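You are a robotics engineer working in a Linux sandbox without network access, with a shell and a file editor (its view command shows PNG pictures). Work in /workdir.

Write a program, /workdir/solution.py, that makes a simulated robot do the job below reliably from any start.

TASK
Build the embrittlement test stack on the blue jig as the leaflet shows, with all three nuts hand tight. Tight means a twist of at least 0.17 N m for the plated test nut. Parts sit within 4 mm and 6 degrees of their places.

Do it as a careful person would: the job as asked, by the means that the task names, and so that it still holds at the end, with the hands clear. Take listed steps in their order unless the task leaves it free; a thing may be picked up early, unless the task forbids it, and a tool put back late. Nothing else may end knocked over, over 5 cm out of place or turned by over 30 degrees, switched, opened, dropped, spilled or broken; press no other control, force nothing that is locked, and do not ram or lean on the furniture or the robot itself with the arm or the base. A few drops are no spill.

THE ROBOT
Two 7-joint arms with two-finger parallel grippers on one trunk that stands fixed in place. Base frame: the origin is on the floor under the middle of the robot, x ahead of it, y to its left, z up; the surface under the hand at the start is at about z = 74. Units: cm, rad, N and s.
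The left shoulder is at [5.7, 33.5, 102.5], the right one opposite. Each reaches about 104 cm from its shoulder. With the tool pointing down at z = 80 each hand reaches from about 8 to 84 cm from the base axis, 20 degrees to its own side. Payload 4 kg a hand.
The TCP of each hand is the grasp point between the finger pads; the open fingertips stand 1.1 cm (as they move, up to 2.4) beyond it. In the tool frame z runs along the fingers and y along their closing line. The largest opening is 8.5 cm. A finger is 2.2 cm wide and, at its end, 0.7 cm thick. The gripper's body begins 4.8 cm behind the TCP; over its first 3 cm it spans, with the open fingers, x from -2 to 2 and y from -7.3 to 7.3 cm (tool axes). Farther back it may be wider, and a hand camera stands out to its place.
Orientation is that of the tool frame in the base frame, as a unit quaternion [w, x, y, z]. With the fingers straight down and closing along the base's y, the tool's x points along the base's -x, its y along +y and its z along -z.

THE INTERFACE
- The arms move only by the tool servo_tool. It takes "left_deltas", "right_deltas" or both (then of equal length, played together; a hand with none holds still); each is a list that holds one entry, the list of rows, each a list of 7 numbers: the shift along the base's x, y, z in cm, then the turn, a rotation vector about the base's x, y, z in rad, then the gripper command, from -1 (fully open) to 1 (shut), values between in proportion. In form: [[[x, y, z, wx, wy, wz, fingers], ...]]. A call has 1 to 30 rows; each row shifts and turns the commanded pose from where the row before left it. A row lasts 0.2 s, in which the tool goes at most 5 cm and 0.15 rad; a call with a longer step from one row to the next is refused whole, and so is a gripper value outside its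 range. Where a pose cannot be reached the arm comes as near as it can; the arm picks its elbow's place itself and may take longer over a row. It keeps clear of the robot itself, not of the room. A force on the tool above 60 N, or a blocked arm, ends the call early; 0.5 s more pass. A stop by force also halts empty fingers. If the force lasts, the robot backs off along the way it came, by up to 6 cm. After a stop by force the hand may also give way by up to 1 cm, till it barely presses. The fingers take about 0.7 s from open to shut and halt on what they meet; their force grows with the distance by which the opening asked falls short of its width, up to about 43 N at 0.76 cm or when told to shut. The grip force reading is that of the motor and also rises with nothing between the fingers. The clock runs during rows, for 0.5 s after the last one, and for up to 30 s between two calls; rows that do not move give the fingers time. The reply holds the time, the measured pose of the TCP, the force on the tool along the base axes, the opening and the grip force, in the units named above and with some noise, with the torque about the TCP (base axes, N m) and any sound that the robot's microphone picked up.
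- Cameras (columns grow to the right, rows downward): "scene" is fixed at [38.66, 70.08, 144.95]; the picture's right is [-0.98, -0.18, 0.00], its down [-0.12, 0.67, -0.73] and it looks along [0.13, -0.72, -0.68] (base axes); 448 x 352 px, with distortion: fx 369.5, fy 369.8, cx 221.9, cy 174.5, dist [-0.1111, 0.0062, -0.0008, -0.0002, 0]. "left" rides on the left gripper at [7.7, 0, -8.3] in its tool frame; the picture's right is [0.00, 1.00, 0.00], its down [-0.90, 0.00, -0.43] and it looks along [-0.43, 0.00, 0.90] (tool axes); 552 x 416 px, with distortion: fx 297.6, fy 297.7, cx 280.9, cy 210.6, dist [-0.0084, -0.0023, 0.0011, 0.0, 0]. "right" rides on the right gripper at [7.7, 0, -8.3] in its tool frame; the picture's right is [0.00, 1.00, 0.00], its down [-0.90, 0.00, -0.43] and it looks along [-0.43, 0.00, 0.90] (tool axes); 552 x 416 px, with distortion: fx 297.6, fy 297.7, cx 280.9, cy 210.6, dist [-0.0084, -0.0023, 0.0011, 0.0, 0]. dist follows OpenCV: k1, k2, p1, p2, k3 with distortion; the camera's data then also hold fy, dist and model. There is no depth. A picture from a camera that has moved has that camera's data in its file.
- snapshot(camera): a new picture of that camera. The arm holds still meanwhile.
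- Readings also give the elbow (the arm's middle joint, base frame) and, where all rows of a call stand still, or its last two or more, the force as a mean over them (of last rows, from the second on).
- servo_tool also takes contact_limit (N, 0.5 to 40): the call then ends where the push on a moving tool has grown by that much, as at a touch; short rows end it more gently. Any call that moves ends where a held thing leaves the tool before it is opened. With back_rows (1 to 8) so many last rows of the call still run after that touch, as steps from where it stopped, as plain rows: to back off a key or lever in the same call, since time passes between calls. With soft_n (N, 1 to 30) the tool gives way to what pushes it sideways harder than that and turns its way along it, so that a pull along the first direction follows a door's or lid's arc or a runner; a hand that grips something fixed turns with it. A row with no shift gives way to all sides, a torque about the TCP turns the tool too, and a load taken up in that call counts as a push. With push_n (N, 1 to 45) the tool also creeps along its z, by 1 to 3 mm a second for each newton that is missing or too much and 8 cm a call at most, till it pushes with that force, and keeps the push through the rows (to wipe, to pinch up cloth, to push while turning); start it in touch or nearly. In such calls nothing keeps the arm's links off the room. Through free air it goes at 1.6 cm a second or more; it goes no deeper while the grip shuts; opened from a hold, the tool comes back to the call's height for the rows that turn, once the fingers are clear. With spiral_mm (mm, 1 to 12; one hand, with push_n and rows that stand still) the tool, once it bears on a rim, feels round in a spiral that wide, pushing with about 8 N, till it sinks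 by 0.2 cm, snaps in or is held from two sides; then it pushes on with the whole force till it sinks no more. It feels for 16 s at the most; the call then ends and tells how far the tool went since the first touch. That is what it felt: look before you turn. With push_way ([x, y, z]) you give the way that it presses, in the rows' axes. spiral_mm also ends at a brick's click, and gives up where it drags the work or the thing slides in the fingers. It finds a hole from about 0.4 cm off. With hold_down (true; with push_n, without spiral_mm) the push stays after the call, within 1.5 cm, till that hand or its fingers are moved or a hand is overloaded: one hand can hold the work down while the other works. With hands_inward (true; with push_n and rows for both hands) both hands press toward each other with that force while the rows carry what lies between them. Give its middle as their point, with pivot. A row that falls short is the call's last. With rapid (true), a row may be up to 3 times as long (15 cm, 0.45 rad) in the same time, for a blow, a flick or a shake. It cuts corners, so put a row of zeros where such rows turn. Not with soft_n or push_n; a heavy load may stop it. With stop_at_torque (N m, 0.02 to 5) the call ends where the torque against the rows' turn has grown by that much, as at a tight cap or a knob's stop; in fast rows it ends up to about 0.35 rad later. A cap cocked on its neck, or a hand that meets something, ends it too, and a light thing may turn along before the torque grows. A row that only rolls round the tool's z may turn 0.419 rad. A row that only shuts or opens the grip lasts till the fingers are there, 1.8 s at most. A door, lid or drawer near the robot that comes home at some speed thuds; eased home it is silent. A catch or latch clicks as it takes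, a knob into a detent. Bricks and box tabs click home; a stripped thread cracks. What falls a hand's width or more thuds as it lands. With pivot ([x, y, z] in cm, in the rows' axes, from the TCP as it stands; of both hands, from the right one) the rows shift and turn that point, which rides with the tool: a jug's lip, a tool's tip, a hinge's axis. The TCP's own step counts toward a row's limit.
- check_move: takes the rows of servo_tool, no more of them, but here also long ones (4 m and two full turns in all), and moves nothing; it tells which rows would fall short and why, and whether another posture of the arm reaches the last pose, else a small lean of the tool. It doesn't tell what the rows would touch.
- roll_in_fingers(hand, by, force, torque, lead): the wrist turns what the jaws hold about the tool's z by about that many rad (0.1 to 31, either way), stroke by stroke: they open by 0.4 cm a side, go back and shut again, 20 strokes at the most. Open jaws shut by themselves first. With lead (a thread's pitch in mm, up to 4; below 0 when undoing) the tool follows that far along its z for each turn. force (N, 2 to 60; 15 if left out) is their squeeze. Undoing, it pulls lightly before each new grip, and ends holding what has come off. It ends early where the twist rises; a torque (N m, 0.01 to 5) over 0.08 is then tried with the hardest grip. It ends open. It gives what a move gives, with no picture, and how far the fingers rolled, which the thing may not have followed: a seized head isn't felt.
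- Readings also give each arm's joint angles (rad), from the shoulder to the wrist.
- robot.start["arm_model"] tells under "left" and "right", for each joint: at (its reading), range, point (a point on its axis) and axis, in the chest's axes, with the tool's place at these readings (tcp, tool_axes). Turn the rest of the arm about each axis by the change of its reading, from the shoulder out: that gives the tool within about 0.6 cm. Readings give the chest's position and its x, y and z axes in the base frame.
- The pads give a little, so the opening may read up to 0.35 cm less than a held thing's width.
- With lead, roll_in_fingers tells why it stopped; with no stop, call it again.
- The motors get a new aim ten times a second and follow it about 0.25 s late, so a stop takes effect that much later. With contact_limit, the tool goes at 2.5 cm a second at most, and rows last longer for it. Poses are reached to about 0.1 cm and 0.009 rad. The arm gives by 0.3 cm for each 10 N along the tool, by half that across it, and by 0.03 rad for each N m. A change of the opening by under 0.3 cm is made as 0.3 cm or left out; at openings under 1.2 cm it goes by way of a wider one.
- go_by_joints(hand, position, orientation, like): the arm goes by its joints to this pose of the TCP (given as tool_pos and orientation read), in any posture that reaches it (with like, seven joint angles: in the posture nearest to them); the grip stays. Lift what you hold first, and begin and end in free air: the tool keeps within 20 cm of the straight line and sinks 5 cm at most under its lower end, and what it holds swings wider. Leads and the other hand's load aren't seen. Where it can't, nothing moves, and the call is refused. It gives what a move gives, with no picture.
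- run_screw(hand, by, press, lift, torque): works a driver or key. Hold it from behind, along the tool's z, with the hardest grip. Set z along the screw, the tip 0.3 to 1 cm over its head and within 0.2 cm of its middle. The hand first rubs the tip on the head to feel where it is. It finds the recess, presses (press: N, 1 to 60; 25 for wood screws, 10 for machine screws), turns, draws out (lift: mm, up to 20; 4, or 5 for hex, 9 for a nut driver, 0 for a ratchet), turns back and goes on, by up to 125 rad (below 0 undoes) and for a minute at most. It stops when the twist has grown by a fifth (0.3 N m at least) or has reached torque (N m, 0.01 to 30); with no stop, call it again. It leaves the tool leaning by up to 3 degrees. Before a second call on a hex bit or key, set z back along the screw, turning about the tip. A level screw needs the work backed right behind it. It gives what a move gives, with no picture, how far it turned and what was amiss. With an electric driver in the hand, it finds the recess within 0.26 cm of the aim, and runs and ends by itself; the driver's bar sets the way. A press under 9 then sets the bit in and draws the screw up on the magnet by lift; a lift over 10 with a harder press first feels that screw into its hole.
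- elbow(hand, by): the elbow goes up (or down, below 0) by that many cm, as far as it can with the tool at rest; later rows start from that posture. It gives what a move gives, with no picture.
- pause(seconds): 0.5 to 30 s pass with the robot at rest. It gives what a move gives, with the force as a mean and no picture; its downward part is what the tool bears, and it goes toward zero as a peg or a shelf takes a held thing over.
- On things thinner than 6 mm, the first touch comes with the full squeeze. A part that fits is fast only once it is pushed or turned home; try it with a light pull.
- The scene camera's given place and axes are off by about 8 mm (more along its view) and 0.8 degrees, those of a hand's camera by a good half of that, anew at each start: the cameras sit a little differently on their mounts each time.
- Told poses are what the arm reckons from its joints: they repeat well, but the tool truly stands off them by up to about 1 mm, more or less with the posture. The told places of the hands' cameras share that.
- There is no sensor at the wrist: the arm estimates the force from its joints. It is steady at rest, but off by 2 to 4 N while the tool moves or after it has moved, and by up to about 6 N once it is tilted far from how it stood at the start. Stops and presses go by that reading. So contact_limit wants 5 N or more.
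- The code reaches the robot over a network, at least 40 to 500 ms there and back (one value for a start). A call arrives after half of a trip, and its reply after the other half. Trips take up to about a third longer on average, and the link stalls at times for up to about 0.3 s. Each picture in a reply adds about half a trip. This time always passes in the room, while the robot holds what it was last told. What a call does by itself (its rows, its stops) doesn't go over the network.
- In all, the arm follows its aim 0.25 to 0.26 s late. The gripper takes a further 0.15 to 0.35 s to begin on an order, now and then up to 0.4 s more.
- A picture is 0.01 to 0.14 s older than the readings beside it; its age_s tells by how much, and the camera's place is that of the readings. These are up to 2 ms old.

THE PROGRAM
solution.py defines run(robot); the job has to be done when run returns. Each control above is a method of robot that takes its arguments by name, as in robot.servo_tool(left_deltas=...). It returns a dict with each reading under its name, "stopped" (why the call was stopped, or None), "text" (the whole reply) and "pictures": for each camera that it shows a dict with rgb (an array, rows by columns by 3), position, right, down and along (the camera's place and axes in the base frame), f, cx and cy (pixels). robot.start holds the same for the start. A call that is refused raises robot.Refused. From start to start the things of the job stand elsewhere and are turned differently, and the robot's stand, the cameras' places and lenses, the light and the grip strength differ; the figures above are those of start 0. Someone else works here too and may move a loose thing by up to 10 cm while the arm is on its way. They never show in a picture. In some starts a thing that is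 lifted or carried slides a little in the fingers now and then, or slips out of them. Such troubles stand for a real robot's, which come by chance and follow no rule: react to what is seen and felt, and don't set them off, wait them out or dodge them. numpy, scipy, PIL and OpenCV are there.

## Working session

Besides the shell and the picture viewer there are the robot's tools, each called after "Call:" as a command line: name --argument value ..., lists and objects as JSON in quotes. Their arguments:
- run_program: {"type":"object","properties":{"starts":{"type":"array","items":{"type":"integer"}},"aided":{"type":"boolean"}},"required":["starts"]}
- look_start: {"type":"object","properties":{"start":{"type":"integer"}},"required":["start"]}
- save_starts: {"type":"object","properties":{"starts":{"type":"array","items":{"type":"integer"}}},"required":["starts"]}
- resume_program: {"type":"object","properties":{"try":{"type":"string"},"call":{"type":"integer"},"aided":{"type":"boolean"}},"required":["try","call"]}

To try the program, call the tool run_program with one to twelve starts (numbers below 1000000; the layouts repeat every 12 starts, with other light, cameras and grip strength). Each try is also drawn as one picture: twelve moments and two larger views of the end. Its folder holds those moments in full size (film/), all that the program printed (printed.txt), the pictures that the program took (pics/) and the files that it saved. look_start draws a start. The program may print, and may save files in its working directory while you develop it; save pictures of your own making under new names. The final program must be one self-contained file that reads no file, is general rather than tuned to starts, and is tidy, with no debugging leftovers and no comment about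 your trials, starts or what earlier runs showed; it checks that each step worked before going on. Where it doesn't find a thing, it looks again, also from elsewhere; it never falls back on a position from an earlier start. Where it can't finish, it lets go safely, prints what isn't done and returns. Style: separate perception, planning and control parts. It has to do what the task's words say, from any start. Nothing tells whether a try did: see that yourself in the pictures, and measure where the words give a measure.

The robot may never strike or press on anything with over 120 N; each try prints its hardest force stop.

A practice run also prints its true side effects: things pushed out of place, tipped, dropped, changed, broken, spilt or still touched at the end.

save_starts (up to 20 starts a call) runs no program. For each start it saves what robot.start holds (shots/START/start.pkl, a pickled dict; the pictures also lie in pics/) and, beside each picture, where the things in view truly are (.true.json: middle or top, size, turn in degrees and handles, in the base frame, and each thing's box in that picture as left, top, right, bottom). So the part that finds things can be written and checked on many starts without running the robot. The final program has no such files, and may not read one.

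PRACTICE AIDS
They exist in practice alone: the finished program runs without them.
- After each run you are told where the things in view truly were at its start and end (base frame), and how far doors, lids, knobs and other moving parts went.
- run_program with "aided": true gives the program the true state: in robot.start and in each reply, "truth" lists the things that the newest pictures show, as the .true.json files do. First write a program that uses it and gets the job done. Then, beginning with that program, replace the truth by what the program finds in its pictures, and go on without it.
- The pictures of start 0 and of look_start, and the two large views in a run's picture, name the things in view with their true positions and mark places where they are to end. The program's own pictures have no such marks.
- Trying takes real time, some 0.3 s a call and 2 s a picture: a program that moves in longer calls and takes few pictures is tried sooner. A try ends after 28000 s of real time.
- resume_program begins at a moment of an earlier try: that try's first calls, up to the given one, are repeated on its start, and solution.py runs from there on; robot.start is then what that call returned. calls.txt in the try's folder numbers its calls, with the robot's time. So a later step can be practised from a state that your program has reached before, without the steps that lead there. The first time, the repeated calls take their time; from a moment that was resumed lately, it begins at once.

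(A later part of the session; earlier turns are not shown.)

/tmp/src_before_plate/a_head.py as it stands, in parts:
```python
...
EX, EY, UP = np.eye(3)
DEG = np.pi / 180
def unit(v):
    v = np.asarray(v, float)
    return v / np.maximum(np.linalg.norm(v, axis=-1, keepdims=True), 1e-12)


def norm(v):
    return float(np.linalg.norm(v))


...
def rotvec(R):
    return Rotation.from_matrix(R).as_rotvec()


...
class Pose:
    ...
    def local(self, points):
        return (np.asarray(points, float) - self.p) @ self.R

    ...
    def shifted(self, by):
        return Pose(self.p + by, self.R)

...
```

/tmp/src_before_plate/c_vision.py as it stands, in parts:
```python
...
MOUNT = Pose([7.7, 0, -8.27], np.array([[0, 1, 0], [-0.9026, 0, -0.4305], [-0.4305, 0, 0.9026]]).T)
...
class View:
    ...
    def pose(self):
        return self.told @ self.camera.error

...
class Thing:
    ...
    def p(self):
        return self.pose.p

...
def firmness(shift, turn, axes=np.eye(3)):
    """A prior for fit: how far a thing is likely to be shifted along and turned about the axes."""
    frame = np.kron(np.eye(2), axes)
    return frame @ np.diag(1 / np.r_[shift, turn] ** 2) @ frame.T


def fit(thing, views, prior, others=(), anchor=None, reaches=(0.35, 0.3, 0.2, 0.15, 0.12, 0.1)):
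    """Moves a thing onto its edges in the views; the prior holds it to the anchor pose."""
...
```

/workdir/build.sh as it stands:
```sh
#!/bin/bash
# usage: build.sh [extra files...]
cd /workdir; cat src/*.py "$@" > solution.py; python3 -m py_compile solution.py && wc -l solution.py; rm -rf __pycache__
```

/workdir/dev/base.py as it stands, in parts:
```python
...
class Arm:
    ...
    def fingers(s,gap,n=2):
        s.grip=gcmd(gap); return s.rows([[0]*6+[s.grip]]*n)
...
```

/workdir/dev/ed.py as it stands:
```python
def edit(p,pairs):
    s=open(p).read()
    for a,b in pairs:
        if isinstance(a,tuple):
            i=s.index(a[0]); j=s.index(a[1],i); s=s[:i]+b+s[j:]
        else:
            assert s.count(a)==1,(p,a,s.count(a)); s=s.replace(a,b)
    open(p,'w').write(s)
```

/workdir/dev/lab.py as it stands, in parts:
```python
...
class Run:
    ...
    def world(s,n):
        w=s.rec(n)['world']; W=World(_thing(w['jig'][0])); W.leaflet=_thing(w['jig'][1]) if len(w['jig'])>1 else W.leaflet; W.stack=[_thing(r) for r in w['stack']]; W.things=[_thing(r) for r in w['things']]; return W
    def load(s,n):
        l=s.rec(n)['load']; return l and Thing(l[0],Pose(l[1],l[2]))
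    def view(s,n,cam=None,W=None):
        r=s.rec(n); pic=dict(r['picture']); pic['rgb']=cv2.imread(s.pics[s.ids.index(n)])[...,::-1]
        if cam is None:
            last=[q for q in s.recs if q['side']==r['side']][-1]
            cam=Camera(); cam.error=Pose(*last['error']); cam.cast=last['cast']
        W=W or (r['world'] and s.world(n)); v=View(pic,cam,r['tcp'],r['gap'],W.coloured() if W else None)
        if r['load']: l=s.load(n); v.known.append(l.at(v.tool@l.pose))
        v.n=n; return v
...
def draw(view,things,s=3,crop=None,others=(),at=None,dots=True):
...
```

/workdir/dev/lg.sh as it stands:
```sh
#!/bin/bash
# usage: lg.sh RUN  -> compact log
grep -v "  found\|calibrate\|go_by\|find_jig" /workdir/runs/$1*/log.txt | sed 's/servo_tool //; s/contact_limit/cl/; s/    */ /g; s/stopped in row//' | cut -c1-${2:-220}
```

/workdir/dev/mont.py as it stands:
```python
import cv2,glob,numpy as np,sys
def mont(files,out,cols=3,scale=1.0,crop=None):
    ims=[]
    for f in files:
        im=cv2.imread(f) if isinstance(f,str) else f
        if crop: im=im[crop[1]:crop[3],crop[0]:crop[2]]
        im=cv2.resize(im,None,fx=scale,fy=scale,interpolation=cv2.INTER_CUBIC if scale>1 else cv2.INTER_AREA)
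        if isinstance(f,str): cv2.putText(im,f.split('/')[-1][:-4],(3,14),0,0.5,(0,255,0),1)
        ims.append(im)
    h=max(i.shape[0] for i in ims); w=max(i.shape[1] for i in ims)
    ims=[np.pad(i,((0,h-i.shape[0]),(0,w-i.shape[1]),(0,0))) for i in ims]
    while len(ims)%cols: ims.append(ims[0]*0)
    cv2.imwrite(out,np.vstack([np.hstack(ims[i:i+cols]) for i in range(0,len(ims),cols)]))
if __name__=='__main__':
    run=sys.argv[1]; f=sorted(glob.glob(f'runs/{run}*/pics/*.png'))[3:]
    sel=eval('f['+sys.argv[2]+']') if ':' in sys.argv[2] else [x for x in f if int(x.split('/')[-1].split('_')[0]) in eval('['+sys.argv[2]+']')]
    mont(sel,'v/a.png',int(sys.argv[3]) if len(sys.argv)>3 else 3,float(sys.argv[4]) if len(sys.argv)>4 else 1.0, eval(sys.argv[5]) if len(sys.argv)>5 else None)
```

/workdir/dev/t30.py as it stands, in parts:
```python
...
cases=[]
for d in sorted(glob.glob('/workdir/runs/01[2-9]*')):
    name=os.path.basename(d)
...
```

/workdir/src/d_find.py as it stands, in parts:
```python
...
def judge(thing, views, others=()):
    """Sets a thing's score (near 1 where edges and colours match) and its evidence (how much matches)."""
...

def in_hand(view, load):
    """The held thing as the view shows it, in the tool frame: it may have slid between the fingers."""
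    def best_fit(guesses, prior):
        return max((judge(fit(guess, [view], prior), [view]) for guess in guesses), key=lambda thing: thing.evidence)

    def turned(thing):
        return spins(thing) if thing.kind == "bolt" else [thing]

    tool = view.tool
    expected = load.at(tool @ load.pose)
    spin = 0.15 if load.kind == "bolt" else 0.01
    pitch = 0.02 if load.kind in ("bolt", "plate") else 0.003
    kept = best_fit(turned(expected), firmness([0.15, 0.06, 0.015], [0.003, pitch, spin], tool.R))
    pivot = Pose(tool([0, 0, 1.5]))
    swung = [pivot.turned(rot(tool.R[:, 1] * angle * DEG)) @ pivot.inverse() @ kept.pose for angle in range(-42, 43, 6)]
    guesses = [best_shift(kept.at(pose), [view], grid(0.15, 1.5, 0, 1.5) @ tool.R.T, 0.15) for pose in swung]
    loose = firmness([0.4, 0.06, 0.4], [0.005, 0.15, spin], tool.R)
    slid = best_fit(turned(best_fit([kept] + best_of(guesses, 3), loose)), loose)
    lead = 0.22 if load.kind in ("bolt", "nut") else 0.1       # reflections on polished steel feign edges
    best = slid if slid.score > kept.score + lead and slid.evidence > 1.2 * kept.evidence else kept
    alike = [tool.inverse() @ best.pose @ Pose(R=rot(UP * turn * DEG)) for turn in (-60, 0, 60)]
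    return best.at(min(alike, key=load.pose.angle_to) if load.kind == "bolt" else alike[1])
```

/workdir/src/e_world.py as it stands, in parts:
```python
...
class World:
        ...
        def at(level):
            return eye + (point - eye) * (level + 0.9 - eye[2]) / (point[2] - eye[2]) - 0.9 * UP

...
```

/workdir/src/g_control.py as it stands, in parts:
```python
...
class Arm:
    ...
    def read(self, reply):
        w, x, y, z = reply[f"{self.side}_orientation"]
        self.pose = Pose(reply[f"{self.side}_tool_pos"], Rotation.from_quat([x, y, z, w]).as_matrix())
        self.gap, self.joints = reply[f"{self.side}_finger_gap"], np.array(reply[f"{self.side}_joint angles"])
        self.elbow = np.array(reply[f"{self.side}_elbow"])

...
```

Call:
run_program --starts '[106,107,108,109,110,111]'

```text
start 106: the program ran to its end; ended at 1522 s after 540 calls; force stops 0; side effects: none; picture: runs/022_start106/film.png
truly, at the start (base frame, cm): hardened plate middle [69.5, 5.0, 76.3], turned -90.0 degrees; hardened plate middle [69.5, -15.0, 76.3], turned -90.0 degrees; plated test bolt middle [78.5, 22.0, 78.7], turned 169.0 degrees; spacer sleeve middle [60.6, 8.0, 76.2], turned 3.0 degrees; hardened washer middle [58.0, -20.5, 76.0], turned -90.0 degrees; plated test bolt middle [76.7, 3.4, 78.7], turned 116.0 degrees; spacer sleeve middle [56.8, 27.5, 76.2], turned -169.0 degrees; hardened washer middle [58.0, -27.0, 76.0], turned -90.0 degrees; plated test bolt middle [48.4, -10.8, 75.0], turned 177.0 degrees; spacer sleeve middle [75.0, 9.1, 76.2], turned -19.0 degrees; hardened washer middle [58.0, -33.5, 76.0], turned -90.0 degrees; plated test nut middle [76.7, -28.4, 75.7], turned 10.0 degrees; plated test nut middle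 [71.6, -35.2, 75.7], turned 92.0 degrees; plated test nut middle [62.2, -40.0, 74.7], turned 36.0 degrees; bolt jig middle [59.5, -5.0, 76.3], turned -90.0 degrees; beige kit board middle [66.5, -5.0, 75.0], turned -90.0 degrees
truly, at the end (base frame, cm): hardened plate middle [59.5, -5.0, 78.3], turned -90.0 degrees; hardened plate middle [59.5, -5.0, 81.8], turned -91.0 degrees; plated test bolt middle [59.5, -5.0, 80.5], turned 146.0 degrees; hardened washer middle [59.5, 0.5, 82.5], turned -89.0 degrees; plated test bolt middle [59.5, 0.5, 80.5], turned 26.0 degrees; spacer sleeve middle [59.4, -10.5, 80.0], turned 116.0 degrees; hardened washer middle [59.5, -5.0, 82.5], turned -122.0 degrees; plated test bolt middle [59.5, -10.5, 80.5], turned 26.0 degrees; hardened washer middle [59.5, -10.5, 82.5], turned -62.0 degrees; plated test nut middle [59.5, 0.5, 83.4], turned 86.0 degrees; plated test nut middle [59.5, -10.5, 83.4], turned 177.0 degrees; plated test nut middle [59.5, -5.0, 83.4], turned 75.0 degrees
Trying anew: the bolt does not go into its place
Trying anew: the bolt slipped out of the right hand
Trying anew: the washer does not go into its place
Trying anew: the washer does not go into its place
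Trying anew: the nut slipped out of the right hand
The stack is built and its three nuts are tight.
calls 540 sim 1522.3 real 2558 cpu 118 MB 544

start 107: the program ran to its end; ended at 1315 s after 406 calls; force stops 0; side effects: none; picture: runs/022_start107/film.png
truly, at the start (base frame, cm): hardened plate middle [64.5, 5.0, 76.3], turned -90.0 degrees; hardened plate middle [64.5, -15.0, 76.3], turned -90.0 degrees; plated test bolt middle [70.9, -0.7, 78.7], turned -72.0 degrees; spacer sleeve middle [58.8, 13.8, 76.2], turned -117.0 degrees; hardened washer middle [53.0, -20.5, 76.0], turned -90.0 degrees; plated test bolt middle [35.4, 11.8, 77.7], turned 13.0 degrees; spacer sleeve middle [59.8, 20.3, 76.2], turned 22.0 degrees; hardened washer middle [53.0, -27.0, 76.0], turned -90.0 degrees; plated test bolt middle [71.7, 30.9, 77.7], turned 117.0 degrees; spacer sleeve middle [49.7, 24.9, 76.2], turned 178.0 degrees; hardened washer middle [53.0, -33.5, 76.0], turned -90.0 degrees; plated test nut middle [47.6, 0.0, 74.7], turned -69.0 degrees; plated test nut middle [71.3, -11.2, 75.7], turned -75.0 degrees; plated test nut middle [71.0, -33.0, 75.7], turned 123.0 degrees; blue t-shirt middle [61.3, 42.2, 78.4], its own corners (two of the hem, then the upper outer ends) [[62.0, 32.8, 74.3], [59.4, 43.2, 74.2], [74.1, 34.1, 75.2], [55.3, 35.3, 74.1]], the middle of its top edge [64.4, 53.2, 74.5], 12% lying open; bolt jig middle [54.5, -5.0, 76.3], turned -90.0 degrees
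truly, at the end (base frame, cm): hardened plate middle [54.5, -5.1, 81.8], turned -89.0 degrees; hardened plate middle [54.6, -5.1, 78.3], turned -89.0 degrees; plated test bolt middle [54.5, -10.5, 80.5], turned -93.0 degrees; hardened washer middle [54.6, -5.0, 82.5], turned -70.0 degrees; plated test bolt middle [54.5, 0.5, 80.5], turned 26.0 degrees; hardened washer middle [54.6, -10.5, 82.5], turned -69.0 degrees; plated test bolt middle [54.5, -5.0, 80.5], turned 88.0 degrees; hardened washer middle [54.5, 0.5, 82.5], turned -44.0 degrees; plated test nut middle [54.5, -5.0, 83.4], turned -104.0 degrees; plated test nut middle [54.5, 0.5, 83.4], turned 71.0 degrees; plated test nut middle [54.5, -10.5, 83.4], turned -123.0 degrees; yellow duster middle [56.7, -53.9, 75.8], its own corners [[60.4, -46.7, 74.1], [64.5, -58.1, 74.1], [59.3, -61.4, 75.6], [48.5, -54.9, 74.1]], 23% lying open; blue t-shirt middle [61.3, 42.2, 78.4], its own corners (two of the hem, then the upper outer ends) [[62.0, 32.8, 74.3], [59.4, 43.2, 74.2], [74.1, 34.1, 75.2], [55.3, 35.3, 74.1]], the middle of its top edge [64.4, 53.2, 74.5], 12% lying open
Trying anew: the bolt slipped out of the left hand
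Trying anew: the sleeve slipped out of the left hand
The stack is built and its three nuts are tight.
calls 406 sim 1314.7 real 2281 cpu 85 MB 548

start 108: the program ran to its end; ended at 1500 s after 463 calls; force stops 0; side effects: none; picture: runs/022_start108/film.png
truly, at the start (base frame, cm): hardened plate middle [69.5, 5.0, 76.3], turned -90.0 degrees; hardened plate middle [69.5, -15.0, 76.3], turned -90.0 degrees; plated test bolt middle [52.4, -8.1, 77.7], turned 179.0 degrees; spacer sleeve middle [75.0, 23.6, 76.2], turned 140.0 degrees; hardened washer middle [58.0, -20.5, 76.0], turned -90.0 degrees; plated test bolt middle [57.8, 32.2, 75.0], turned -63.0 degrees; spacer sleeve middle [67.5, 18.5, 76.2], turned 35.0 degrees; hardened washer middle [58.0, -27.0, 76.0], turned -90.0 degrees; plated test bolt middle [50.2, 26.0, 77.7], turned 162.0 degrees; spacer sleeve middle [44.0, 2.3, 75.2], turned -112.0 degrees; hardened washer middle [58.0, -33.5, 76.0], turned -90.0 degrees; plated test nut middle [74.2, -34.5, 75.7], turned -150.0 degrees; plated test nut middle [53.0, -31.4, 75.3], turned 103.0 degrees; plated test nut middle [67.2, -42.1, 74.7], turned 68.0 degrees; blue t-shirt middle [66.0, 42.3, 78.1], its own corners (two of the hem, then the upper outer ends) [[67.0, 32.8, 74.3], [64.3, 43.3, 74.2], [79.2, 34.2, 75.2], [60.4, 35.4, 74.1]], the middle of its top edge [69.5, 53.2, 74.4], 12% lying open; bolt jig middle [59.5, -5.0, 76.3], turned -90.0 degrees
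truly, at the end (base frame, cm): hardened plate middle [59.5, -5.1, 81.8], turned -90.0 degrees; hardened plate middle [59.5, -5.0, 78.3], turned -90.0 degrees; plated test bolt middle [59.5, -10.5, 80.5], turned 146.0 degrees; hardened washer middle [59.5, 0.4, 82.5], turned -61.0 degrees; plated test bolt middle [59.5, -5.0, 80.5], turned 27.0 degrees; spacer sleeve middle [59.5, 0.4, 80.0], turned 13.0 degrees; hardened washer middle [59.5, -5.0, 82.5], turned -61.0 degrees; plated test bolt middle [59.5, 0.5, 80.5], turned 146.0 degrees; hardened washer middle [59.5, -10.6, 82.5], turned -58.0 degrees; plated test nut middle [59.5, -5.0, 83.4], turned -118.0 degrees; plated test nut middle [59.5, 0.5, 83.4], turned -154.0 degrees; plated test nut middle [59.5, -10.5, 83.4], turned 119.0 degrees
Trying anew: the washer does not go into its place
The stack is built and its three nuts are tight.
calls 463 sim 1500.0 real 2589 cpu 202 MB 547

start 109: the program ran to its end; ended at 1367 s after 441 calls; force stops 0; side effects: none; picture: runs/022_start109/film.png
truly, at the start (base frame, cm): hardened plate middle [69.5, 5.0, 76.3], turned -90.0 degrees; hardened plate middle [69.5, -15.0, 76.3], turned -90.0 degrees; plated test bolt middle [46.1, -12.8, 77.7], turned -130.0 degrees; spacer sleeve middle [75.6, 8.0, 76.2], turned 92.0 degrees; hardened washer middle [58.0, -20.5, 76.0], turned -90.0 degrees; plated test bolt middle [48.2, 24.0, 75.0], turned -83.0 degrees; spacer sleeve middle [73.7, 22.0, 76.2], turned -96.0 degrees; hardened washer middle [58.0, -27.0, 76.0], turned -90.0 degrees; plated test bolt middle [62.6, 10.3, 78.7], turned 170.0 degrees; spacer sleeve middle [71.7, 30.8, 75.2], turned -35.0 degrees; hardened washer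 middle [58.0, -33.5, 76.0], turned -90.0 degrees; plated test nut middle [72.7, -25.9, 75.7], turned -18.0 degrees; plated test nut middle [58.2, -41.9, 74.7], turned 119.0 degrees; plated test nut middle [66.6, -33.6, 75.7], turned 135.0 degrees; blue t-shirt middle [66.2, 42.2, 78.4], its own corners (two of the hem, then the upper outer ends) [[67.0, 32.8, 74.3], [64.4, 43.2, 74.2], [79.1, 34.1, 75.2], [60.3, 35.3, 74.1]], the middle of its top edge [69.4, 53.2, 74.5], 12% lying open; bolt jig middle [59.5, -5.0, 76.3], turned -90.0 degrees
truly, at the end (base frame, cm): hardened plate middle [59.5, -5.0, 81.8], turned -90.0 degrees; hardened plate middle [59.5, -5.0, 78.3], turned -89.0 degrees; plated test bolt middle [59.5, -5.0, 80.5], turned -154.0 degrees; spacer sleeve middle [59.6, -10.5, 80.0], turned 92.0 degrees; hardened washer middle [59.5, 0.5, 82.5], turned -73.0 degrees; plated test bolt middle [59.5, -10.5, 80.5], turned -154.0 degrees; spacer sleeve middle [59.4, 0.5, 80.0], turned -125.0 degrees; hardened washer middle [59.5, -5.0, 82.5], turned 136.0 degrees; plated test bolt middle [59.5, 0.5, 80.5], turned 146.0 degrees; spacer sleeve middle [59.4, -5.0, 80.0], turned -154.0 degrees; hardened washer middle [59.6, -10.5, 82.5], turned -59.0 degrees; plated test nut middle [59.5, 0.5, 83.4], turned 117.0 degrees; plated test nut middle [59.5, -5.0, 83.4], turned 179.0 degrees; plated test nut middle [59.5, -10.5, 83.4], turned 178.0 degrees
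Trying anew: the washer does not sit as it should
Trying anew: the washer does not go into its place
The stack is built and its three nuts are tight.
calls 441 sim 1367.1 real 2380 cpu 93 MB 548

start 110: the program ran to its end; ended at 1183 s after 364 calls; force stops 0; side effects: none; picture: runs/022_start110/film.png
truly, at the start (base frame, cm): hardened plate middle [64.5, 10.0, 76.3], turned -90.0 degrees; hardened plate middle [64.5, -10.0, 76.3], turned -90.0 degrees; plated test bolt middle [65.2, 22.7, 78.7], turned -109.0 degrees; spacer sleeve middle [40.6, 10.0, 75.2], turned 177.0 degrees; hardened washer middle [53.0, -15.5, 76.0], turned -90.0 degrees; plated test bolt middle [58.5, 16.4, 78.7], turned -119.0 degrees; spacer sleeve middle [66.7, 35.1, 75.2], turned 28.0 degrees; hardened washer middle [53.0, -22.0, 76.0], turned -90.0 degrees; plated test bolt middle [46.3, -1.4, 77.7], turned 71.0 degrees; spacer sleeve middle [71.8, -9.3, 76.2], turned -105.0 degrees; hardened washer middle [53.0, -28.5, 76.0], turned -90.0 degrees; plated test nut middle [67.5, -25.4, 75.7], turned 80.0 degrees; plated test nut middle [55.2, -34.6, 75.2], turned 2.0 degrees; plated test nut middle [45.0, -25.9, 74.7], turned -35.0 degrees; bolt jig middle [54.5, 0.0, 76.3], turned -90.0 degrees; beige kit board middle [61.5, 0.0, 75.0], turned -90.0 degrees
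truly, at the end (base frame, cm): hardened plate middle [54.6, 0.0, 78.3], turned -90.0 degrees; hardened plate middle [54.5, 0.0, 81.8], turned -90.0 degrees; plated test bolt middle [54.5, 0.0, 80.5], turned -153.0 degrees; spacer sleeve middle [54.5, 5.5, 80.0], turned 162.0 degrees; hardened washer middle [54.5, 0.0, 82.5], turned -78.0 degrees; plated test bolt middle [54.5, -5.5, 80.5], turned -154.0 degrees; spacer sleeve middle [54.5, 0.0, 80.0], turned -79.0 degrees; hardened washer middle [54.5, 5.5, 82.5], turned -45.0 degrees; plated test bolt middle [54.5, 5.5, 80.5], turned 86.0 degrees; spacer sleeve middle [54.6, -5.5, 80.0], turned -90.0 degrees; hardened washer middle [54.5, -5.5, 82.5], turned -73.0 degrees; plated test nut middle [54.5, 0.0, 83.4], turned 135.0 degrees; plated test nut middle [54.5, -5.5, 83.4], turned -48.0 degrees; plated test nut middle [54.5, 5.5, 83.4], turned 11.0 degrees; yellow duster middle [56.7, -48.9, 75.8], its own corners [[60.4, -41.7, 74.1], [64.5, -53.1, 74.1], [59.3, -56.4, 75.6], [48.5, -49.9, 74.1]], 23% lying open; blue t-shirt middle [61.3, 47.2, 78.4], its own corners (two of the hem, then the upper outer ends) [[62.0, 37.8, 74.3], [59.4, 48.2, 74.2], [74.1, 39.1, 75.2], [55.3, 40.3, 74.1]], the middle of its top edge [64.4, 58.2, 74.5], 12% lying open
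The stack is built and its three nuts are tight.
calls 364 sim 1183.0 real 2090 cpu 75 MB 535

start 111: the program ran to its end; ended at 1167 s after 355 calls; force stops 0; side effects: none; picture: runs/022_start111/film.png
truly, at the start (base frame, cm): hardened plate middle [64.5, 10.0, 76.3], turned -90.0 degrees; hardened plate middle [64.5, -10.0, 76.3], turned -90.0 degrees; plated test bolt middle [46.4, 2.4, 77.7], turned -167.0 degrees; spacer sleeve middle [62.1, 24.4, 76.2], turned -166.0 degrees; hardened washer middle [53.0, -15.5, 76.0], turned -90.0 degrees; plated test bolt middle [79.1, 33.5, 77.7], turned 29.0 degrees; spacer sleeve middle [71.4, 29.3, 76.2], turned 145.0 degrees; hardened washer middle [53.0, -22.0, 76.0], turned -90.0 degrees; plated test bolt middle [43.1, 31.6, 77.7], turned 0.0 degrees; spacer sleeve middle [59.3, 31.7, 76.2], turned 27.0 degrees; hardened washer middle [53.0, -28.5, 76.0], turned -90.0 degrees; plated test nut middle [46.7, 8.0, 74.7], turned 0.0 degrees; plated test nut middle [45.9, -2.4, 74.7], turned -107.0 degrees; plated test nut middle [48.0, -29.9, 75.3], turned -54.0 degrees; bolt jig middle [54.5, 0.0, 76.3], turned -90.0 degrees; beige kit board middle [61.5, 0.0, 75.0], turned -90.0 degrees
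truly, at the end (base frame, cm): hardened plate middle [54.5, -0.1, 81.8], turned -89.0 degrees; hardened plate middle [54.6, 0.0, 78.3], turned -90.0 degrees; plated test bolt middle [54.5, 5.5, 80.5], turned -154.0 degrees; hardened washer middle [54.5, -5.5, 82.5], turned -92.0 degrees; plated test bolt middle [54.5, 0.0, 80.5], turned 28.0 degrees; spacer sleeve middle [54.6, -5.5, 80.0], turned 88.0 degrees; hardened washer middle [54.5, 5.5, 82.5], turned -59.0 degrees; plated test bolt middle [54.5, -5.5, 80.5], turned -34.0 degrees; spacer sleeve middle [54.5, -0.1, 80.0], turned -61.0 degrees; hardened washer middle [54.5, -0.1, 82.5], turned -61.0 degrees; plated test nut middle [54.5, -5.5, 83.4], turned 0.0 degrees; plated test nut middle [54.5, 5.5, 83.4], turned -108.0 degrees; plated test nut middle [54.5, 0.0, 83.4], turned -46.0 degrees; yellow duster middle [56.7, -48.9, 75.8], its own corners [[60.4, -41.7, 74.1], [64.5, -53.1, 74.1], [59.3, -56.4, 75.6], [48.5, -49.9, 74.1]], 23% lying open; blue t-shirt middle [61.3, 47.2, 78.4], its own corners (two of the hem, then the upper outer ends) [[62.0, 37.8, 74.3], [59.4, 48.2, 74.2], [74.1, 39.1, 75.2], [55.3, 40.3, 74.1]], the middle of its top edge [64.4, 58.2, 74.5], 12% lying open
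The stack is built and its three nuts are tight.
calls 355 sim 1166.5 real 2058 cpu 109 MB 555
```

```bash
cd /workdir && for r in 106 108 109; do echo == $r; dev/lg.sh 022_start$r 250 | grep -v "find_fallen\|examine\|inspected" | grep -B7 -A3 "MISHAP.*\(does not\)" | sed "s/{'push_n': 10.0, 'spiral_mm': \(...\), 'push_way': \[0.0, 0.0, -1.0\]}/SPIRAL \1/; s/the [a-z]* tool went since the first touch//"; done
```

```text
== 106
[128  286  421] {'cl': 8.0} [41.52, 0.91, 81.52] gap 3.4 F [1.4, 1.3, 1.2]  
[130  289  423] picked gap 1.55 load [0.01 0. 3.78] 
[133  292  428] in_hand 133 d [-0.01  0.02 -0.  ] rot [-0.09  0.19 -0.36] s1.07 
[133  292  428] present seat [ 59.54 -10.54  80.49] lean 0
[133  292  428] shift [-0.04  0.04  0.  ] 
[135  296  433] {'cl': 8.0} [59.48, -10.49, 85.94] gap 1.55 F [1.8, 0.6, -0.4]  3 (right hand): TOUCH 
[136  313  469] SPIRAL 5.0 [59.41, -10.11, 85.67] gap 1.55 F [-2.0, -4.9, 7.5]  {'': [-0.06, 0.39, -0.25]}
[139  317  475] MISHAP insert the bolt does not go into its place
[139  317  475] recover
[142  321  481] in_hand 142 d [-0.04 -0.16  1.21] rot [ 0.82 -1.44 -4.14] s1.10 
[145  324  485] in_hand 145 d [-0. 0.02  0.  ] rot [ 0.36  0.06 -0.03] s1.12 
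--
[322  601  805] {'cl': 8.0} [58.03, -26.98, 77.94] gap 5.04 F [0.6, -0.3, 2.2]  
[324  604  813] picked gap 3.36 load [-0.02 -0. 1.97] 
[327  608  820] in_hand 327 d [ 0.28  0. -0.38] rot [ 0.2 1.37 -0.01] s0.80 
[327  608  820] present seat [59.51 -5.04 82.44] lean 0
[327  608  820] shift [0.02 0.05 0.  ] 
[329  611  826] {'cl': 8.0} [59.78, -5.02, 85.94] gap 3.15 F [1.3, 0.2, 2.1]  5 (right hand): TOUCH 
[330  628  885] SPIRAL 5.0 [60.26, -4.72, 85.9] gap 3.15 F [1.8, -4.5, 7.2]  {'': [0.45, 0.31, -0.04]}
[333  632  895] MISHAP insert the washer does not go into its place
[333  632  895] recover
[336  635  899] in_hand 336 d [-1.1  -0.02  1.46] rot [ 0.24 39.45 -0.35] s0.45 
[339  639  906] in_hand 339 d [ 0. -0.01  0.  ] rot [ 0.03  0.03 -0.27] s0.47 
--
[379  708  978] {'cl': 8.0} [58.06, -20.58, 77.89] gap 5.04 F [0.5, -0.3, 1.3]  
[381  711  984] picked gap 3.36 load [0.02 0. 2.01] 
[384  714  990] in_hand 384 d [ 0.35  0.02 -0.39] rot [ 0.08  1.15 -0.  ] s0.89 
[384  714  990] present seat [59.48  0.46 82.44] lean 0
[384  714  990] shift [ 0.03  0.06 -0.  ] 
[386  718  998] {'cl': 8.0} [59.91, 0.43, 86.05] gap 3.36 F [1.3, 1.0, 0.8]  6 (right hand): TOUCH 
[387  735 1061] SPIRAL 5.0 [60.69, 0.58, 85.69] gap 3.15 F [4.4, 1.4, 7.9]  {'': [0.72, 0.13, -0.34]}
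[390  739 1074] MISHAP insert the washer does not go into its place
[390  739 1074] recover
[393  742 1079] in_hand 393 d [-0.77  0.07  1.  ] rot [ 0.13 39.03 -0.17] s0.34 
[396  746 1085] in_hand 396 d [-0.01  0.03 -0.  ] rot [ 0.01 -0.03 -0.07] s0.44 
== 108
[325  713 1020] {'cl': 8.0} [57.95, -20.64, 77.94] gap 4.99 F [0.6, 0.3, 0.7]  
[327  716 1027] picked gap 3.35 load [ 0.01 -0. 2.01] 
[330  720 1035] in_hand 330 d [ 0.23 -0.03 -0.33] rot [-0.02  0.51 -0.  ] s0.79 
[330  720 1035] present seat [59.52  0.42 82.45] lean 0
[330  720 1035] shift [ 0.05 -0.06  0.  ] 
[332  724 1042] {'cl': 8.0} [59.69, 0.43, 85.87] gap 3.31 F [0.1, 0.9, 1.4]  7 (right hand): TOUCH 
[333  742 1108] SPIRAL 5.0 [59.41, -0.05, 85.85] gap 3.16 F [3.8, 4.8, 7.1]  {'': [-0.32, -0.46, -0.01]}
[336  746 1118] MISHAP insert the washer does not go into its place
[336  746 1118] recover
[339  749 1124] in_hand 339 d [-0.63  0.04  0.85] rot [ 0.23 31.52 -0.3 ] s0.79 
[342  752 1130] in_hand 342 d [ 0.03 -0.06 -0.  ] rot [ 0. -0.06 -0.03] s0.83 
== 109
[277  544  689] {'cl': 8.0} [59.94, -5.1, 85.84] gap 3.19 F [1.8, 0.5, 2.2]  6 (right hand): TOUCH 
[278  562  758] SPIRAL 5.0 [61.38, -5.73, 84.64] gap 3.17 F [1.3, 0.1, 0.8]  3 (right hand): it sank and bears again, or is held from two sides {'': [1.41,
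[279  564  777] {'cl': 16.0} [61.43, -5.68, 84.63] gap 3.17 F [1.6, 0.3, 1.2]  4 (right hand): TOUCH 
[279  564  777] insert off [ 1.62 -0.53  0.7 ] [61.43 -5.68 84.63] 
[283  569  790] in_seat [283] None 
[285  573  794] in_seat [283, 285] None 
[287  577  799] in_seat [283, 285, 287] None 
[287  577  799] MISHAP add_part the washer does not sit as it should
[287  577  799] recover
[291  583  804] in_seat [289, 291] None 
[291  583  804] in_seat [289, 291] None 
--
[304  605  825] {'cl': 8.0} [65.3, -12.0, 77.32] gap 5.04 F [-0.2, -0.9, 0.1]  
[306  608  829] picked gap 3.36 load [ 0.05 -0. 2.21] 
[309  615  838] in_hand 309 d [ 0.28 -0.02 -0.46] rot [ 0.05  1.43 -0.  ] s0.82 
[309  615  838] present seat [59.54 -5.07 82.41] lean 0
[309  615  838] shift [-0.03 -0.01 -0.  ] 
[311  618  845] {'cl': 8.0} [59.88, -5.18, 86.16] gap 3.36 F [0.9, -1.4, 1.9]  5 (right hand): TOUCH 
[312  636  902] SPIRAL 5.0 [59.53, -5.04, 85.89] gap 3.17 F [3.2, -3.9, 7.6]  {'': [-0.33, 0.16, -0.25]}
[315  640  916] MISHAP insert the washer does not go into its place
[315  640  916] recover
[318  643  921] in_hand 318 d [-0.74  0.05  1.15] rot [-0.45 43.13  0.63] s0.41 
[321  648  928] in_hand 321 d [-0. 0.01  1.02] rot [-0.03  0.38  0.28] s0.59 
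```

```bash
cd /workdir/dev && ../dev/lg.sh 022_start109 200 | grep -B9 -m1 "\[277 " | head -12; cat > t35.py <<'EOF'
from lab import *
ims=[]
for name,n in [('022_start106',327),('022_start106',384),('022_start108',330),('022_start109',309),('013_start19',273),('019_start103',264)]:
    r=Run(name); v=r.view(n); l=r.load(n); tool=v.tool
    exp=l.at(tool@l.pose)
    kept=judge(fit(exp,[v],firmness([0.15,0.06,0.015],[0.003,0.003,0.01],tool.R)),[v])
    s=in_hand(v,l); slid=s.at(tool@s.pose)
    print(name,n,'gap',v.gap,'prior',l.p,'exp s%.2f'%judge(exp,[v]).score,'kept',tool.local(kept.p),'%.2f'%kept.score,'slid',s.p,'%.2f'%s.score,'cam',v.camera.error.p)
    ims+= [draw(v,[exp],5,55,dots=False),draw(v,[kept],5,55,at=exp.p),draw(v,[slid],5,55,at=exp.p)]
mont(ims,'/workdir/v/a.png',6,0.55)
EOF
python3 t35.py
```

```text
[258  514  653] in_seat [258] ('d', array([-0.05, -0.03,  0.16]), 's0.95') 
[262  521  661] examine [ 57.96 -27.1 75.93] ('washer',) [260, 262] ['washer[ 58. -27.11  75.92] t0 y-0 s1.11 e10.1 ']
[263  521  662] grasp right washer[ 58. -27.11  75.92] t0 y-0 s1.11 e10.1 tcp [ 58. -27.11  77.93] lean 0 spin 37 open 5.0 w 3.2 slack 20.6 seat cost 0.2
[267  531  668] {'cl': 8.0} [57.95, -27.08, 78.0] gap 4.99 F [1.3, -0.4, 1.7]  
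[269  534  673] picked gap 3.36 load [-0.01 -0. 2.  ] 
[272  538  679] in_hand 272 d [ 0.36 -0.01 -0.48] rot [ 0.11  1.62 -0.01] s0.87 
[275  540  682] in_hand 275 d [-0.01  0.01 -0.  ] rot [ 0.02  0. -0.01] s0.86 
[275  540  682] present seat [59.54 -5.07 82.41] lean 1
[275  540  682] shift [ 0.02 -0.05  0.  ] 
[277  544  689] {'cl': 8.0} [59.94, -5.1, 85.84] gap 3.19 F [1.8, 0.5, 2.2]  6 (right hand): TOUCH 
022_start106 327 gap 3.36 prior [-0.02 -0.    1.97] exp s0.69 kept [-0.01  0.02  1.96] 0.68 slid [0.26 0.   1.59] 0.80 cam [-0.08  0.07  0.33]
022_start106 384 gap 3.36 prior [0.02 0.   2.01] exp s0.60 kept [0.1  0.01 2.  ] 0.76 slid [0.37 0.02 1.62] 0.89 cam [-0.08  0.07  0.33]
022_start108 330 gap 3.35 prior [ 0.01 -0.    2.01] exp s0.64 kept [ 0.01 -0.01  2.  ] 0.68 slid [ 0.23 -0.03  1.68] 0.79 cam [ 0.02  0.59 -1.04]
022_start109 309 gap 3.36 prior [ 0.05 -0.    2.21] exp s0.67 kept [0.02 0.02 2.2 ] 0.69 slid [ 0.33 -0.02  1.75] 0.82 cam [-0.09  0.18 -0.85]
013_start19 273 gap 3.12 prior [-0.02  0.    1.95] exp s0.61 kept [-0.   -0.03  1.94] 0.67 slid [ 0.27 -0.02  1.51] 0.89 cam [-0.21  0.47 -0.6 ]
019_start103 264 gap 3.35 prior [ 0.06 -0.    2.04] exp s0.60 kept [0.01 0.01 2.03] 0.83 slid [0.01 0.01 2.03] 0.83 cam [ 0.22  0.59 -0.31]
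```

View /workdir/v/a.png

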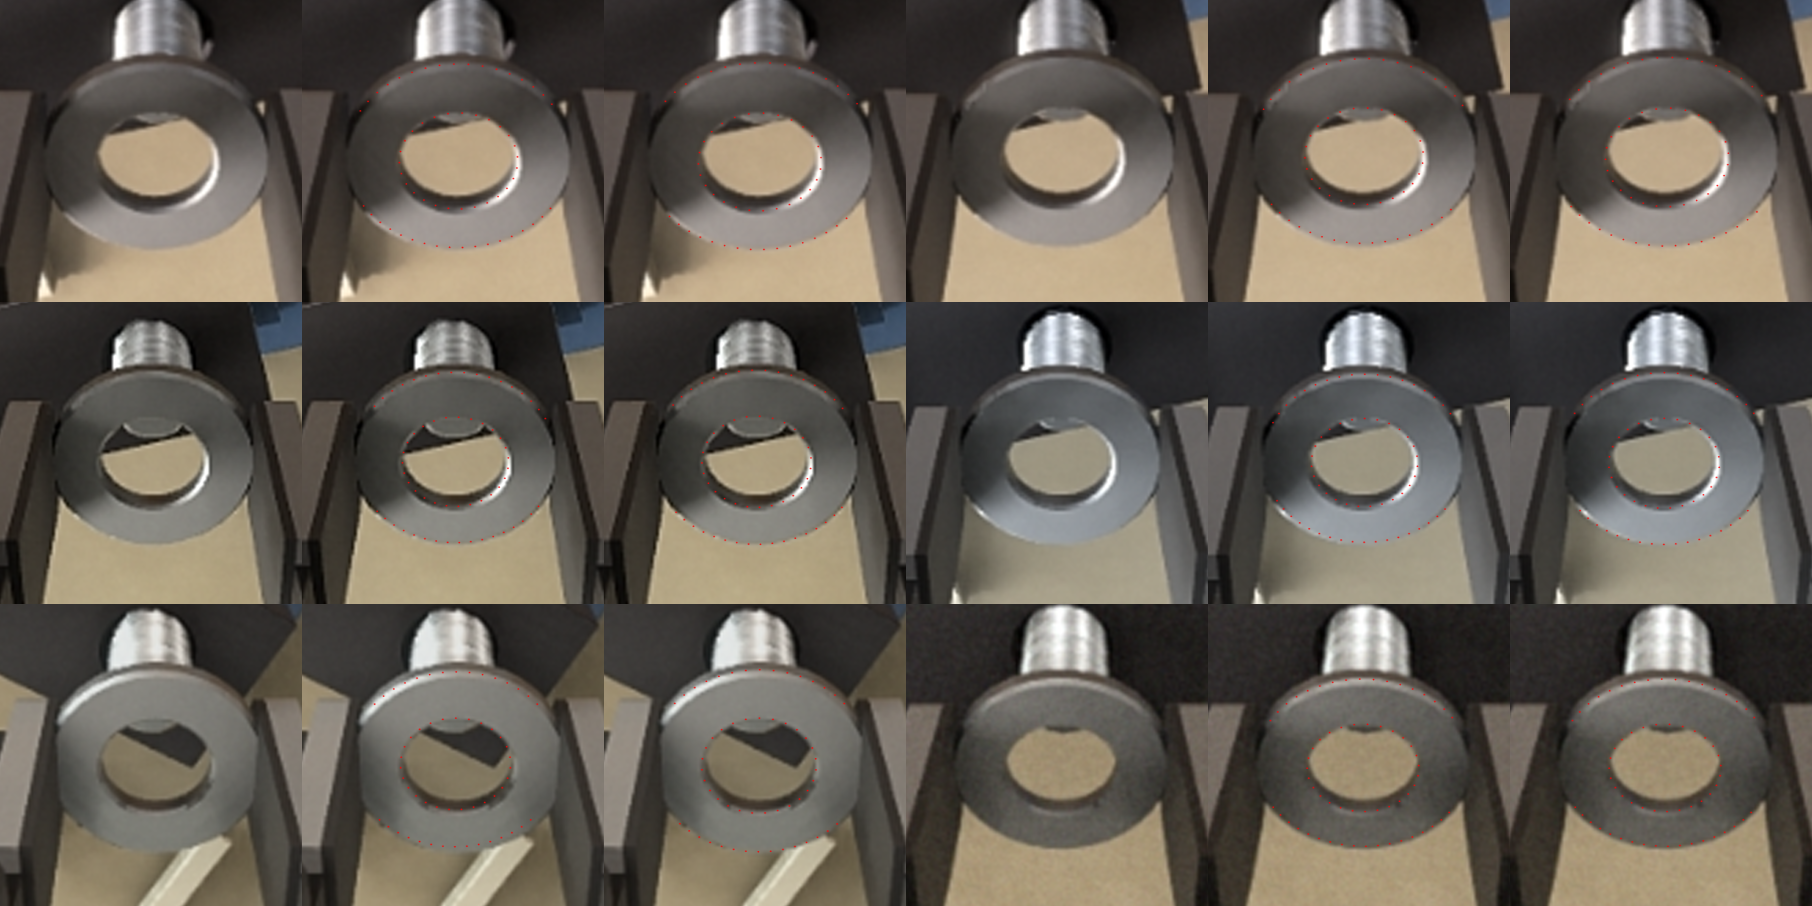

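```bash
cd /workdir && cat > /tmp/e.py <<'EOF'
exec(open('dev/ed.py').read())
edit('src/d_find.py',[
("""    lead = 0.22 if load.kind""","""    sight = unit(view.pose.p - slid.p)
    nearer = (slid.pose(kept.pose.local(pivot.p)) - pivot.p) @ sight
    if abs(nearer) < 0.8:       # one picture doesn't tell so small a change of distance
        slid.pose = slid.pose.shifted(-nearer * sight)
    lead = 0.22 if load.kind"""),
])
EOF
python3 /tmp/e.py; cd dev; sed -i "s#/workdir/runs/01\[2-9\]\*#/workdir/runs/0[12][2-9]*#" t30.py; python3 t30.py | tail -1; cat > t36.py <<'EOF'
from lab import *
import pickle
cv2.setNumThreads(1)
cases=pickle.load(open('/tmp/cases.pkl','rb')); R={}; part=int(sys.argv[1])
for k,(name,n,kind,first,true) in enumerate(cases):
    if not first or name[:3]=='012' or name=='013_start12' or k%2!=part: continue
    if name not in R: R={name:Run(name)}
    r=R[name]; v=r.view(n); l=r.load(n); s=in_hand(v,l); ref=true[0] if true else l.p; ang=rotvec(s.pose.R@l.pose.R.T)[1]/DEG
    if norm(s.p-l.p)>0.2 or abs(ang)>4 or norm(s.p-ref)>0.3: print(kind,name[1:],n,'J' if norm(v.tool.p[:2]-r.world(n).jig.p[:2])<9 else '-','d',s.p-l.p,'rot %.0f s%.2f'%(ang,s.score),'err',s.p-ref if true else '?')
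EOF
export OMP_NUM_THREADS=1 OPENBLAS_NUM_THREADS=1; (python3 t36.py 0 > /tmp/o0 & python3 t36.py 1 > /tmp/o1; wait); sort /tmp/o0 /tmp/o1
cat > t37.py <<'EOF'
from lab import *
r=Run('022_start106'); ims=[]
for n in (133,142):
    v=r.view(n); l=r.load(n); s=in_hand(v,l); ims+=[draw(v,[l.at(v.tool@l.pose)],3,100),draw(v,[s.at(v.tool@s.pose)],3,100,at=v.tool(l.p))]
mont(ims,'/workdir/v/a.png',4,0.7)
EOF
python3 t37.py
```

```text
717 Counter({('bolt', True): 106, ('sleeve', True): 63, ('nut', False): 49, ('bolt', False): 43, ('washer', False): 41, ('sleeve', False): 37, ('plate', True): 24, ('nut', True): 24, ('plate', False): 24, ('washer', True): 22})
bolt 13_start15 258 - d [-0.27 -0.02 -0.15] rot -4 s0.88 err [-0.25  0.01  0.22]
bolt 15_start25 182 - d [-0.22  0.02 -0.  ] rot 1 s1.38 err [-0.37 -0.01  0.38]
bolt 15_start30 149 - d [0.   0.02 0.  ] rot -3 s1.27 err [-0.19  0.17  0.17]
nut 13_start14 313 J d [0.18 0.06 0.  ] rot -0 s0.65 err [ 0.16  0.1  -0.27]
nut 19_start101 416 J d [-0.    0.07  0.02] rot -5 s0.77 err ?
plate 18_start8 414 - d [-0.2  0.  -0. ] rot -0 s-0.00 err [12.62  2.86  2.97]
sleeve 15_start24 337 - d [-0.05  0.04  0.01] rot 10 s1.25 err [-0.11  0.01  0.44]
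sleeve 15_start25 317 J d [-0.08  0.03  0.  ] rot -0 s0.99 err [-0.51 -5.45 -7.1 ]
sleeve 18_start16 177 J d [-0.05  0.04 -0.02] rot 7 s0.97 err [-0.12  0.18  0.23]
washer 13_start19 273 J d [-0.01 -0.01 -0.02] rot -0 s0.89 err [-0.19 -0.02  0.24]
washer 15_start20 427 J d [0.02 0.02 0.04] rot -8 s0.77 err [0.02 0.04 0.12]
washer 22_start111 232 J d [0.01 0.02 0.06] rot -8 s0.81 err ?
```

View /workdir/v/a.png

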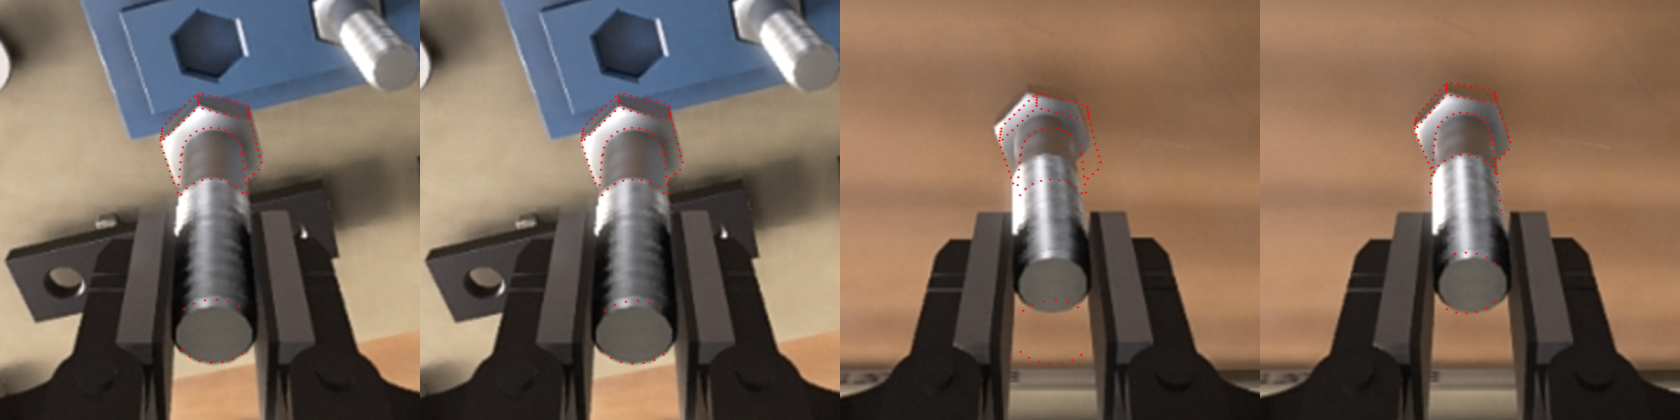

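```bash
cd /workdir && cat > /tmp/e.py <<'EOF'
exec(open('dev/ed.py').read())
edit('src/d_find.py',[
(("    sight = unit(view.pose.p - slid.p)\n","    lead = 0.22 if load.kind"),"""    slide = tool.local(slid.pose(kept.pose.local(pivot.p))) - tool.local(pivot.p)
    slid.pose = slid.pose.shifted(tool.R @ depth_correction(slide))
"""),
("def in_hand(view, load):",'''def depth_correction(slide):
    """The shift along the line of sight that makes a seen slide (tool axes) likeliest.

    One picture tells distance only roughly, and things slide mostly along the fingers.
    """
    sight, weights = unit(MOUNT.p - 1.5 * UP), 1 / np.array([0.15, 1, 0.45]) ** 2
    return -sight * np.clip(weights * sight @ slide / (weights * sight @ sight + 1 / 0.5 ** 2), -0.6, 0.6)


def in_hand(view, load):'''),
])
EOF
python3 /tmp/e.py; cd dev; export OMP_NUM_THREADS=1 OPENBLAS_NUM_THREADS=1; (python3 t36.py 0 > /tmp/o0 & python3 t36.py 1 > /tmp/o1; wait); sort /tmp/o0 /tmp/o1; python3 - <<'EOF'
from lab import *
for name,n in [('022_start106',142),('022_start106',327),('022_start106',384),('022_start108',330),('022_start109',272),('022_start109',309),('019_start103',359),('019_start105',309),('019_start100',294),('022_start108',339)]:
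    r=Run(name); v=r.view(n); l=r.load(n); s=in_hand(v,l); print(name,n,l.kind,s.p-l.p,'%.2f'%s.score)
EOF
```

```text
bolt 13_start15 111 - d [-0.14 -0.    0.13] rot 2 s1.36 err [-0.21  0.02  0.26]
bolt 13_start15 258 - d [-0.2  -0.01 -0.24] rot -4 s0.88 err [-0.18  0.01  0.13]
bolt 15_start25 182 - d [-0.22  0.02 -0.  ] rot 1 s1.38 err [-0.37 -0.01  0.38]
bolt 15_start30 149 - d [-0.08  0.02  0.13] rot -3 s1.27 err [-0.28  0.17  0.29]
nut 13_start14 313 J d [0.18 0.06 0.  ] rot -0 s0.65 err [ 0.16  0.1  -0.27]
nut 19_start101 416 J d [-0.03  0.07  0.05] rot -5 s0.77 err ?
plate 18_start8 414 - d [-0.2  0.  -0. ] rot -0 s-0.00 err [12.62  2.86  2.97]
sleeve 15_start24 337 - d [-0.06  0.04 -0.01] rot 10 s1.25 err [-0.13 -0.    0.43]
sleeve 15_start25 317 J d [-0.08  0.03  0.  ] rot -0 s0.99 err [-0.51 -5.45 -7.1 ]
sleeve 18_start16 177 J d [-0.03  0.04 -0.05] rot 7 s0.97 err [-0.1   0.18  0.2 ]
washer 15_start20 427 J d [-0.01  0.02  0.07] rot -8 s0.77 err [-0.01  0.04  0.15]
washer 22_start111 232 J d [-0.05  0.02  0.15] rot -8 s0.81 err ?
022_start106 142 bolt [-0.   -0.16  1.17] 1.10
022_start106 327 washer [ 0.06  0.   -0.1 ] 0.80
022_start106 384 washer [ 0.13  0.02 -0.11] 0.89
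022_start108 330 washer [ 0.04 -0.03 -0.1 ] 0.79
022_start109 272 washer [ 0.1  -0.01 -0.15] 0.87
022_start109 309 washer [ 0.03 -0.02 -0.14] 0.82
019_start103 359 nut [ 0.01 -0.01 -0.  ] 0.53
019_start105 309 nut [0.04 0.01 0.  ] 0.63
019_start100 294 nut [ 0.01  0.09 -0.  ] 0.57
022_start108 339 washer [-0.26  0.04  0.38] 0.79
```

```bash
cd /workdir && ./build.sh dev/debug.py
```

```text
2271 solution.py
```

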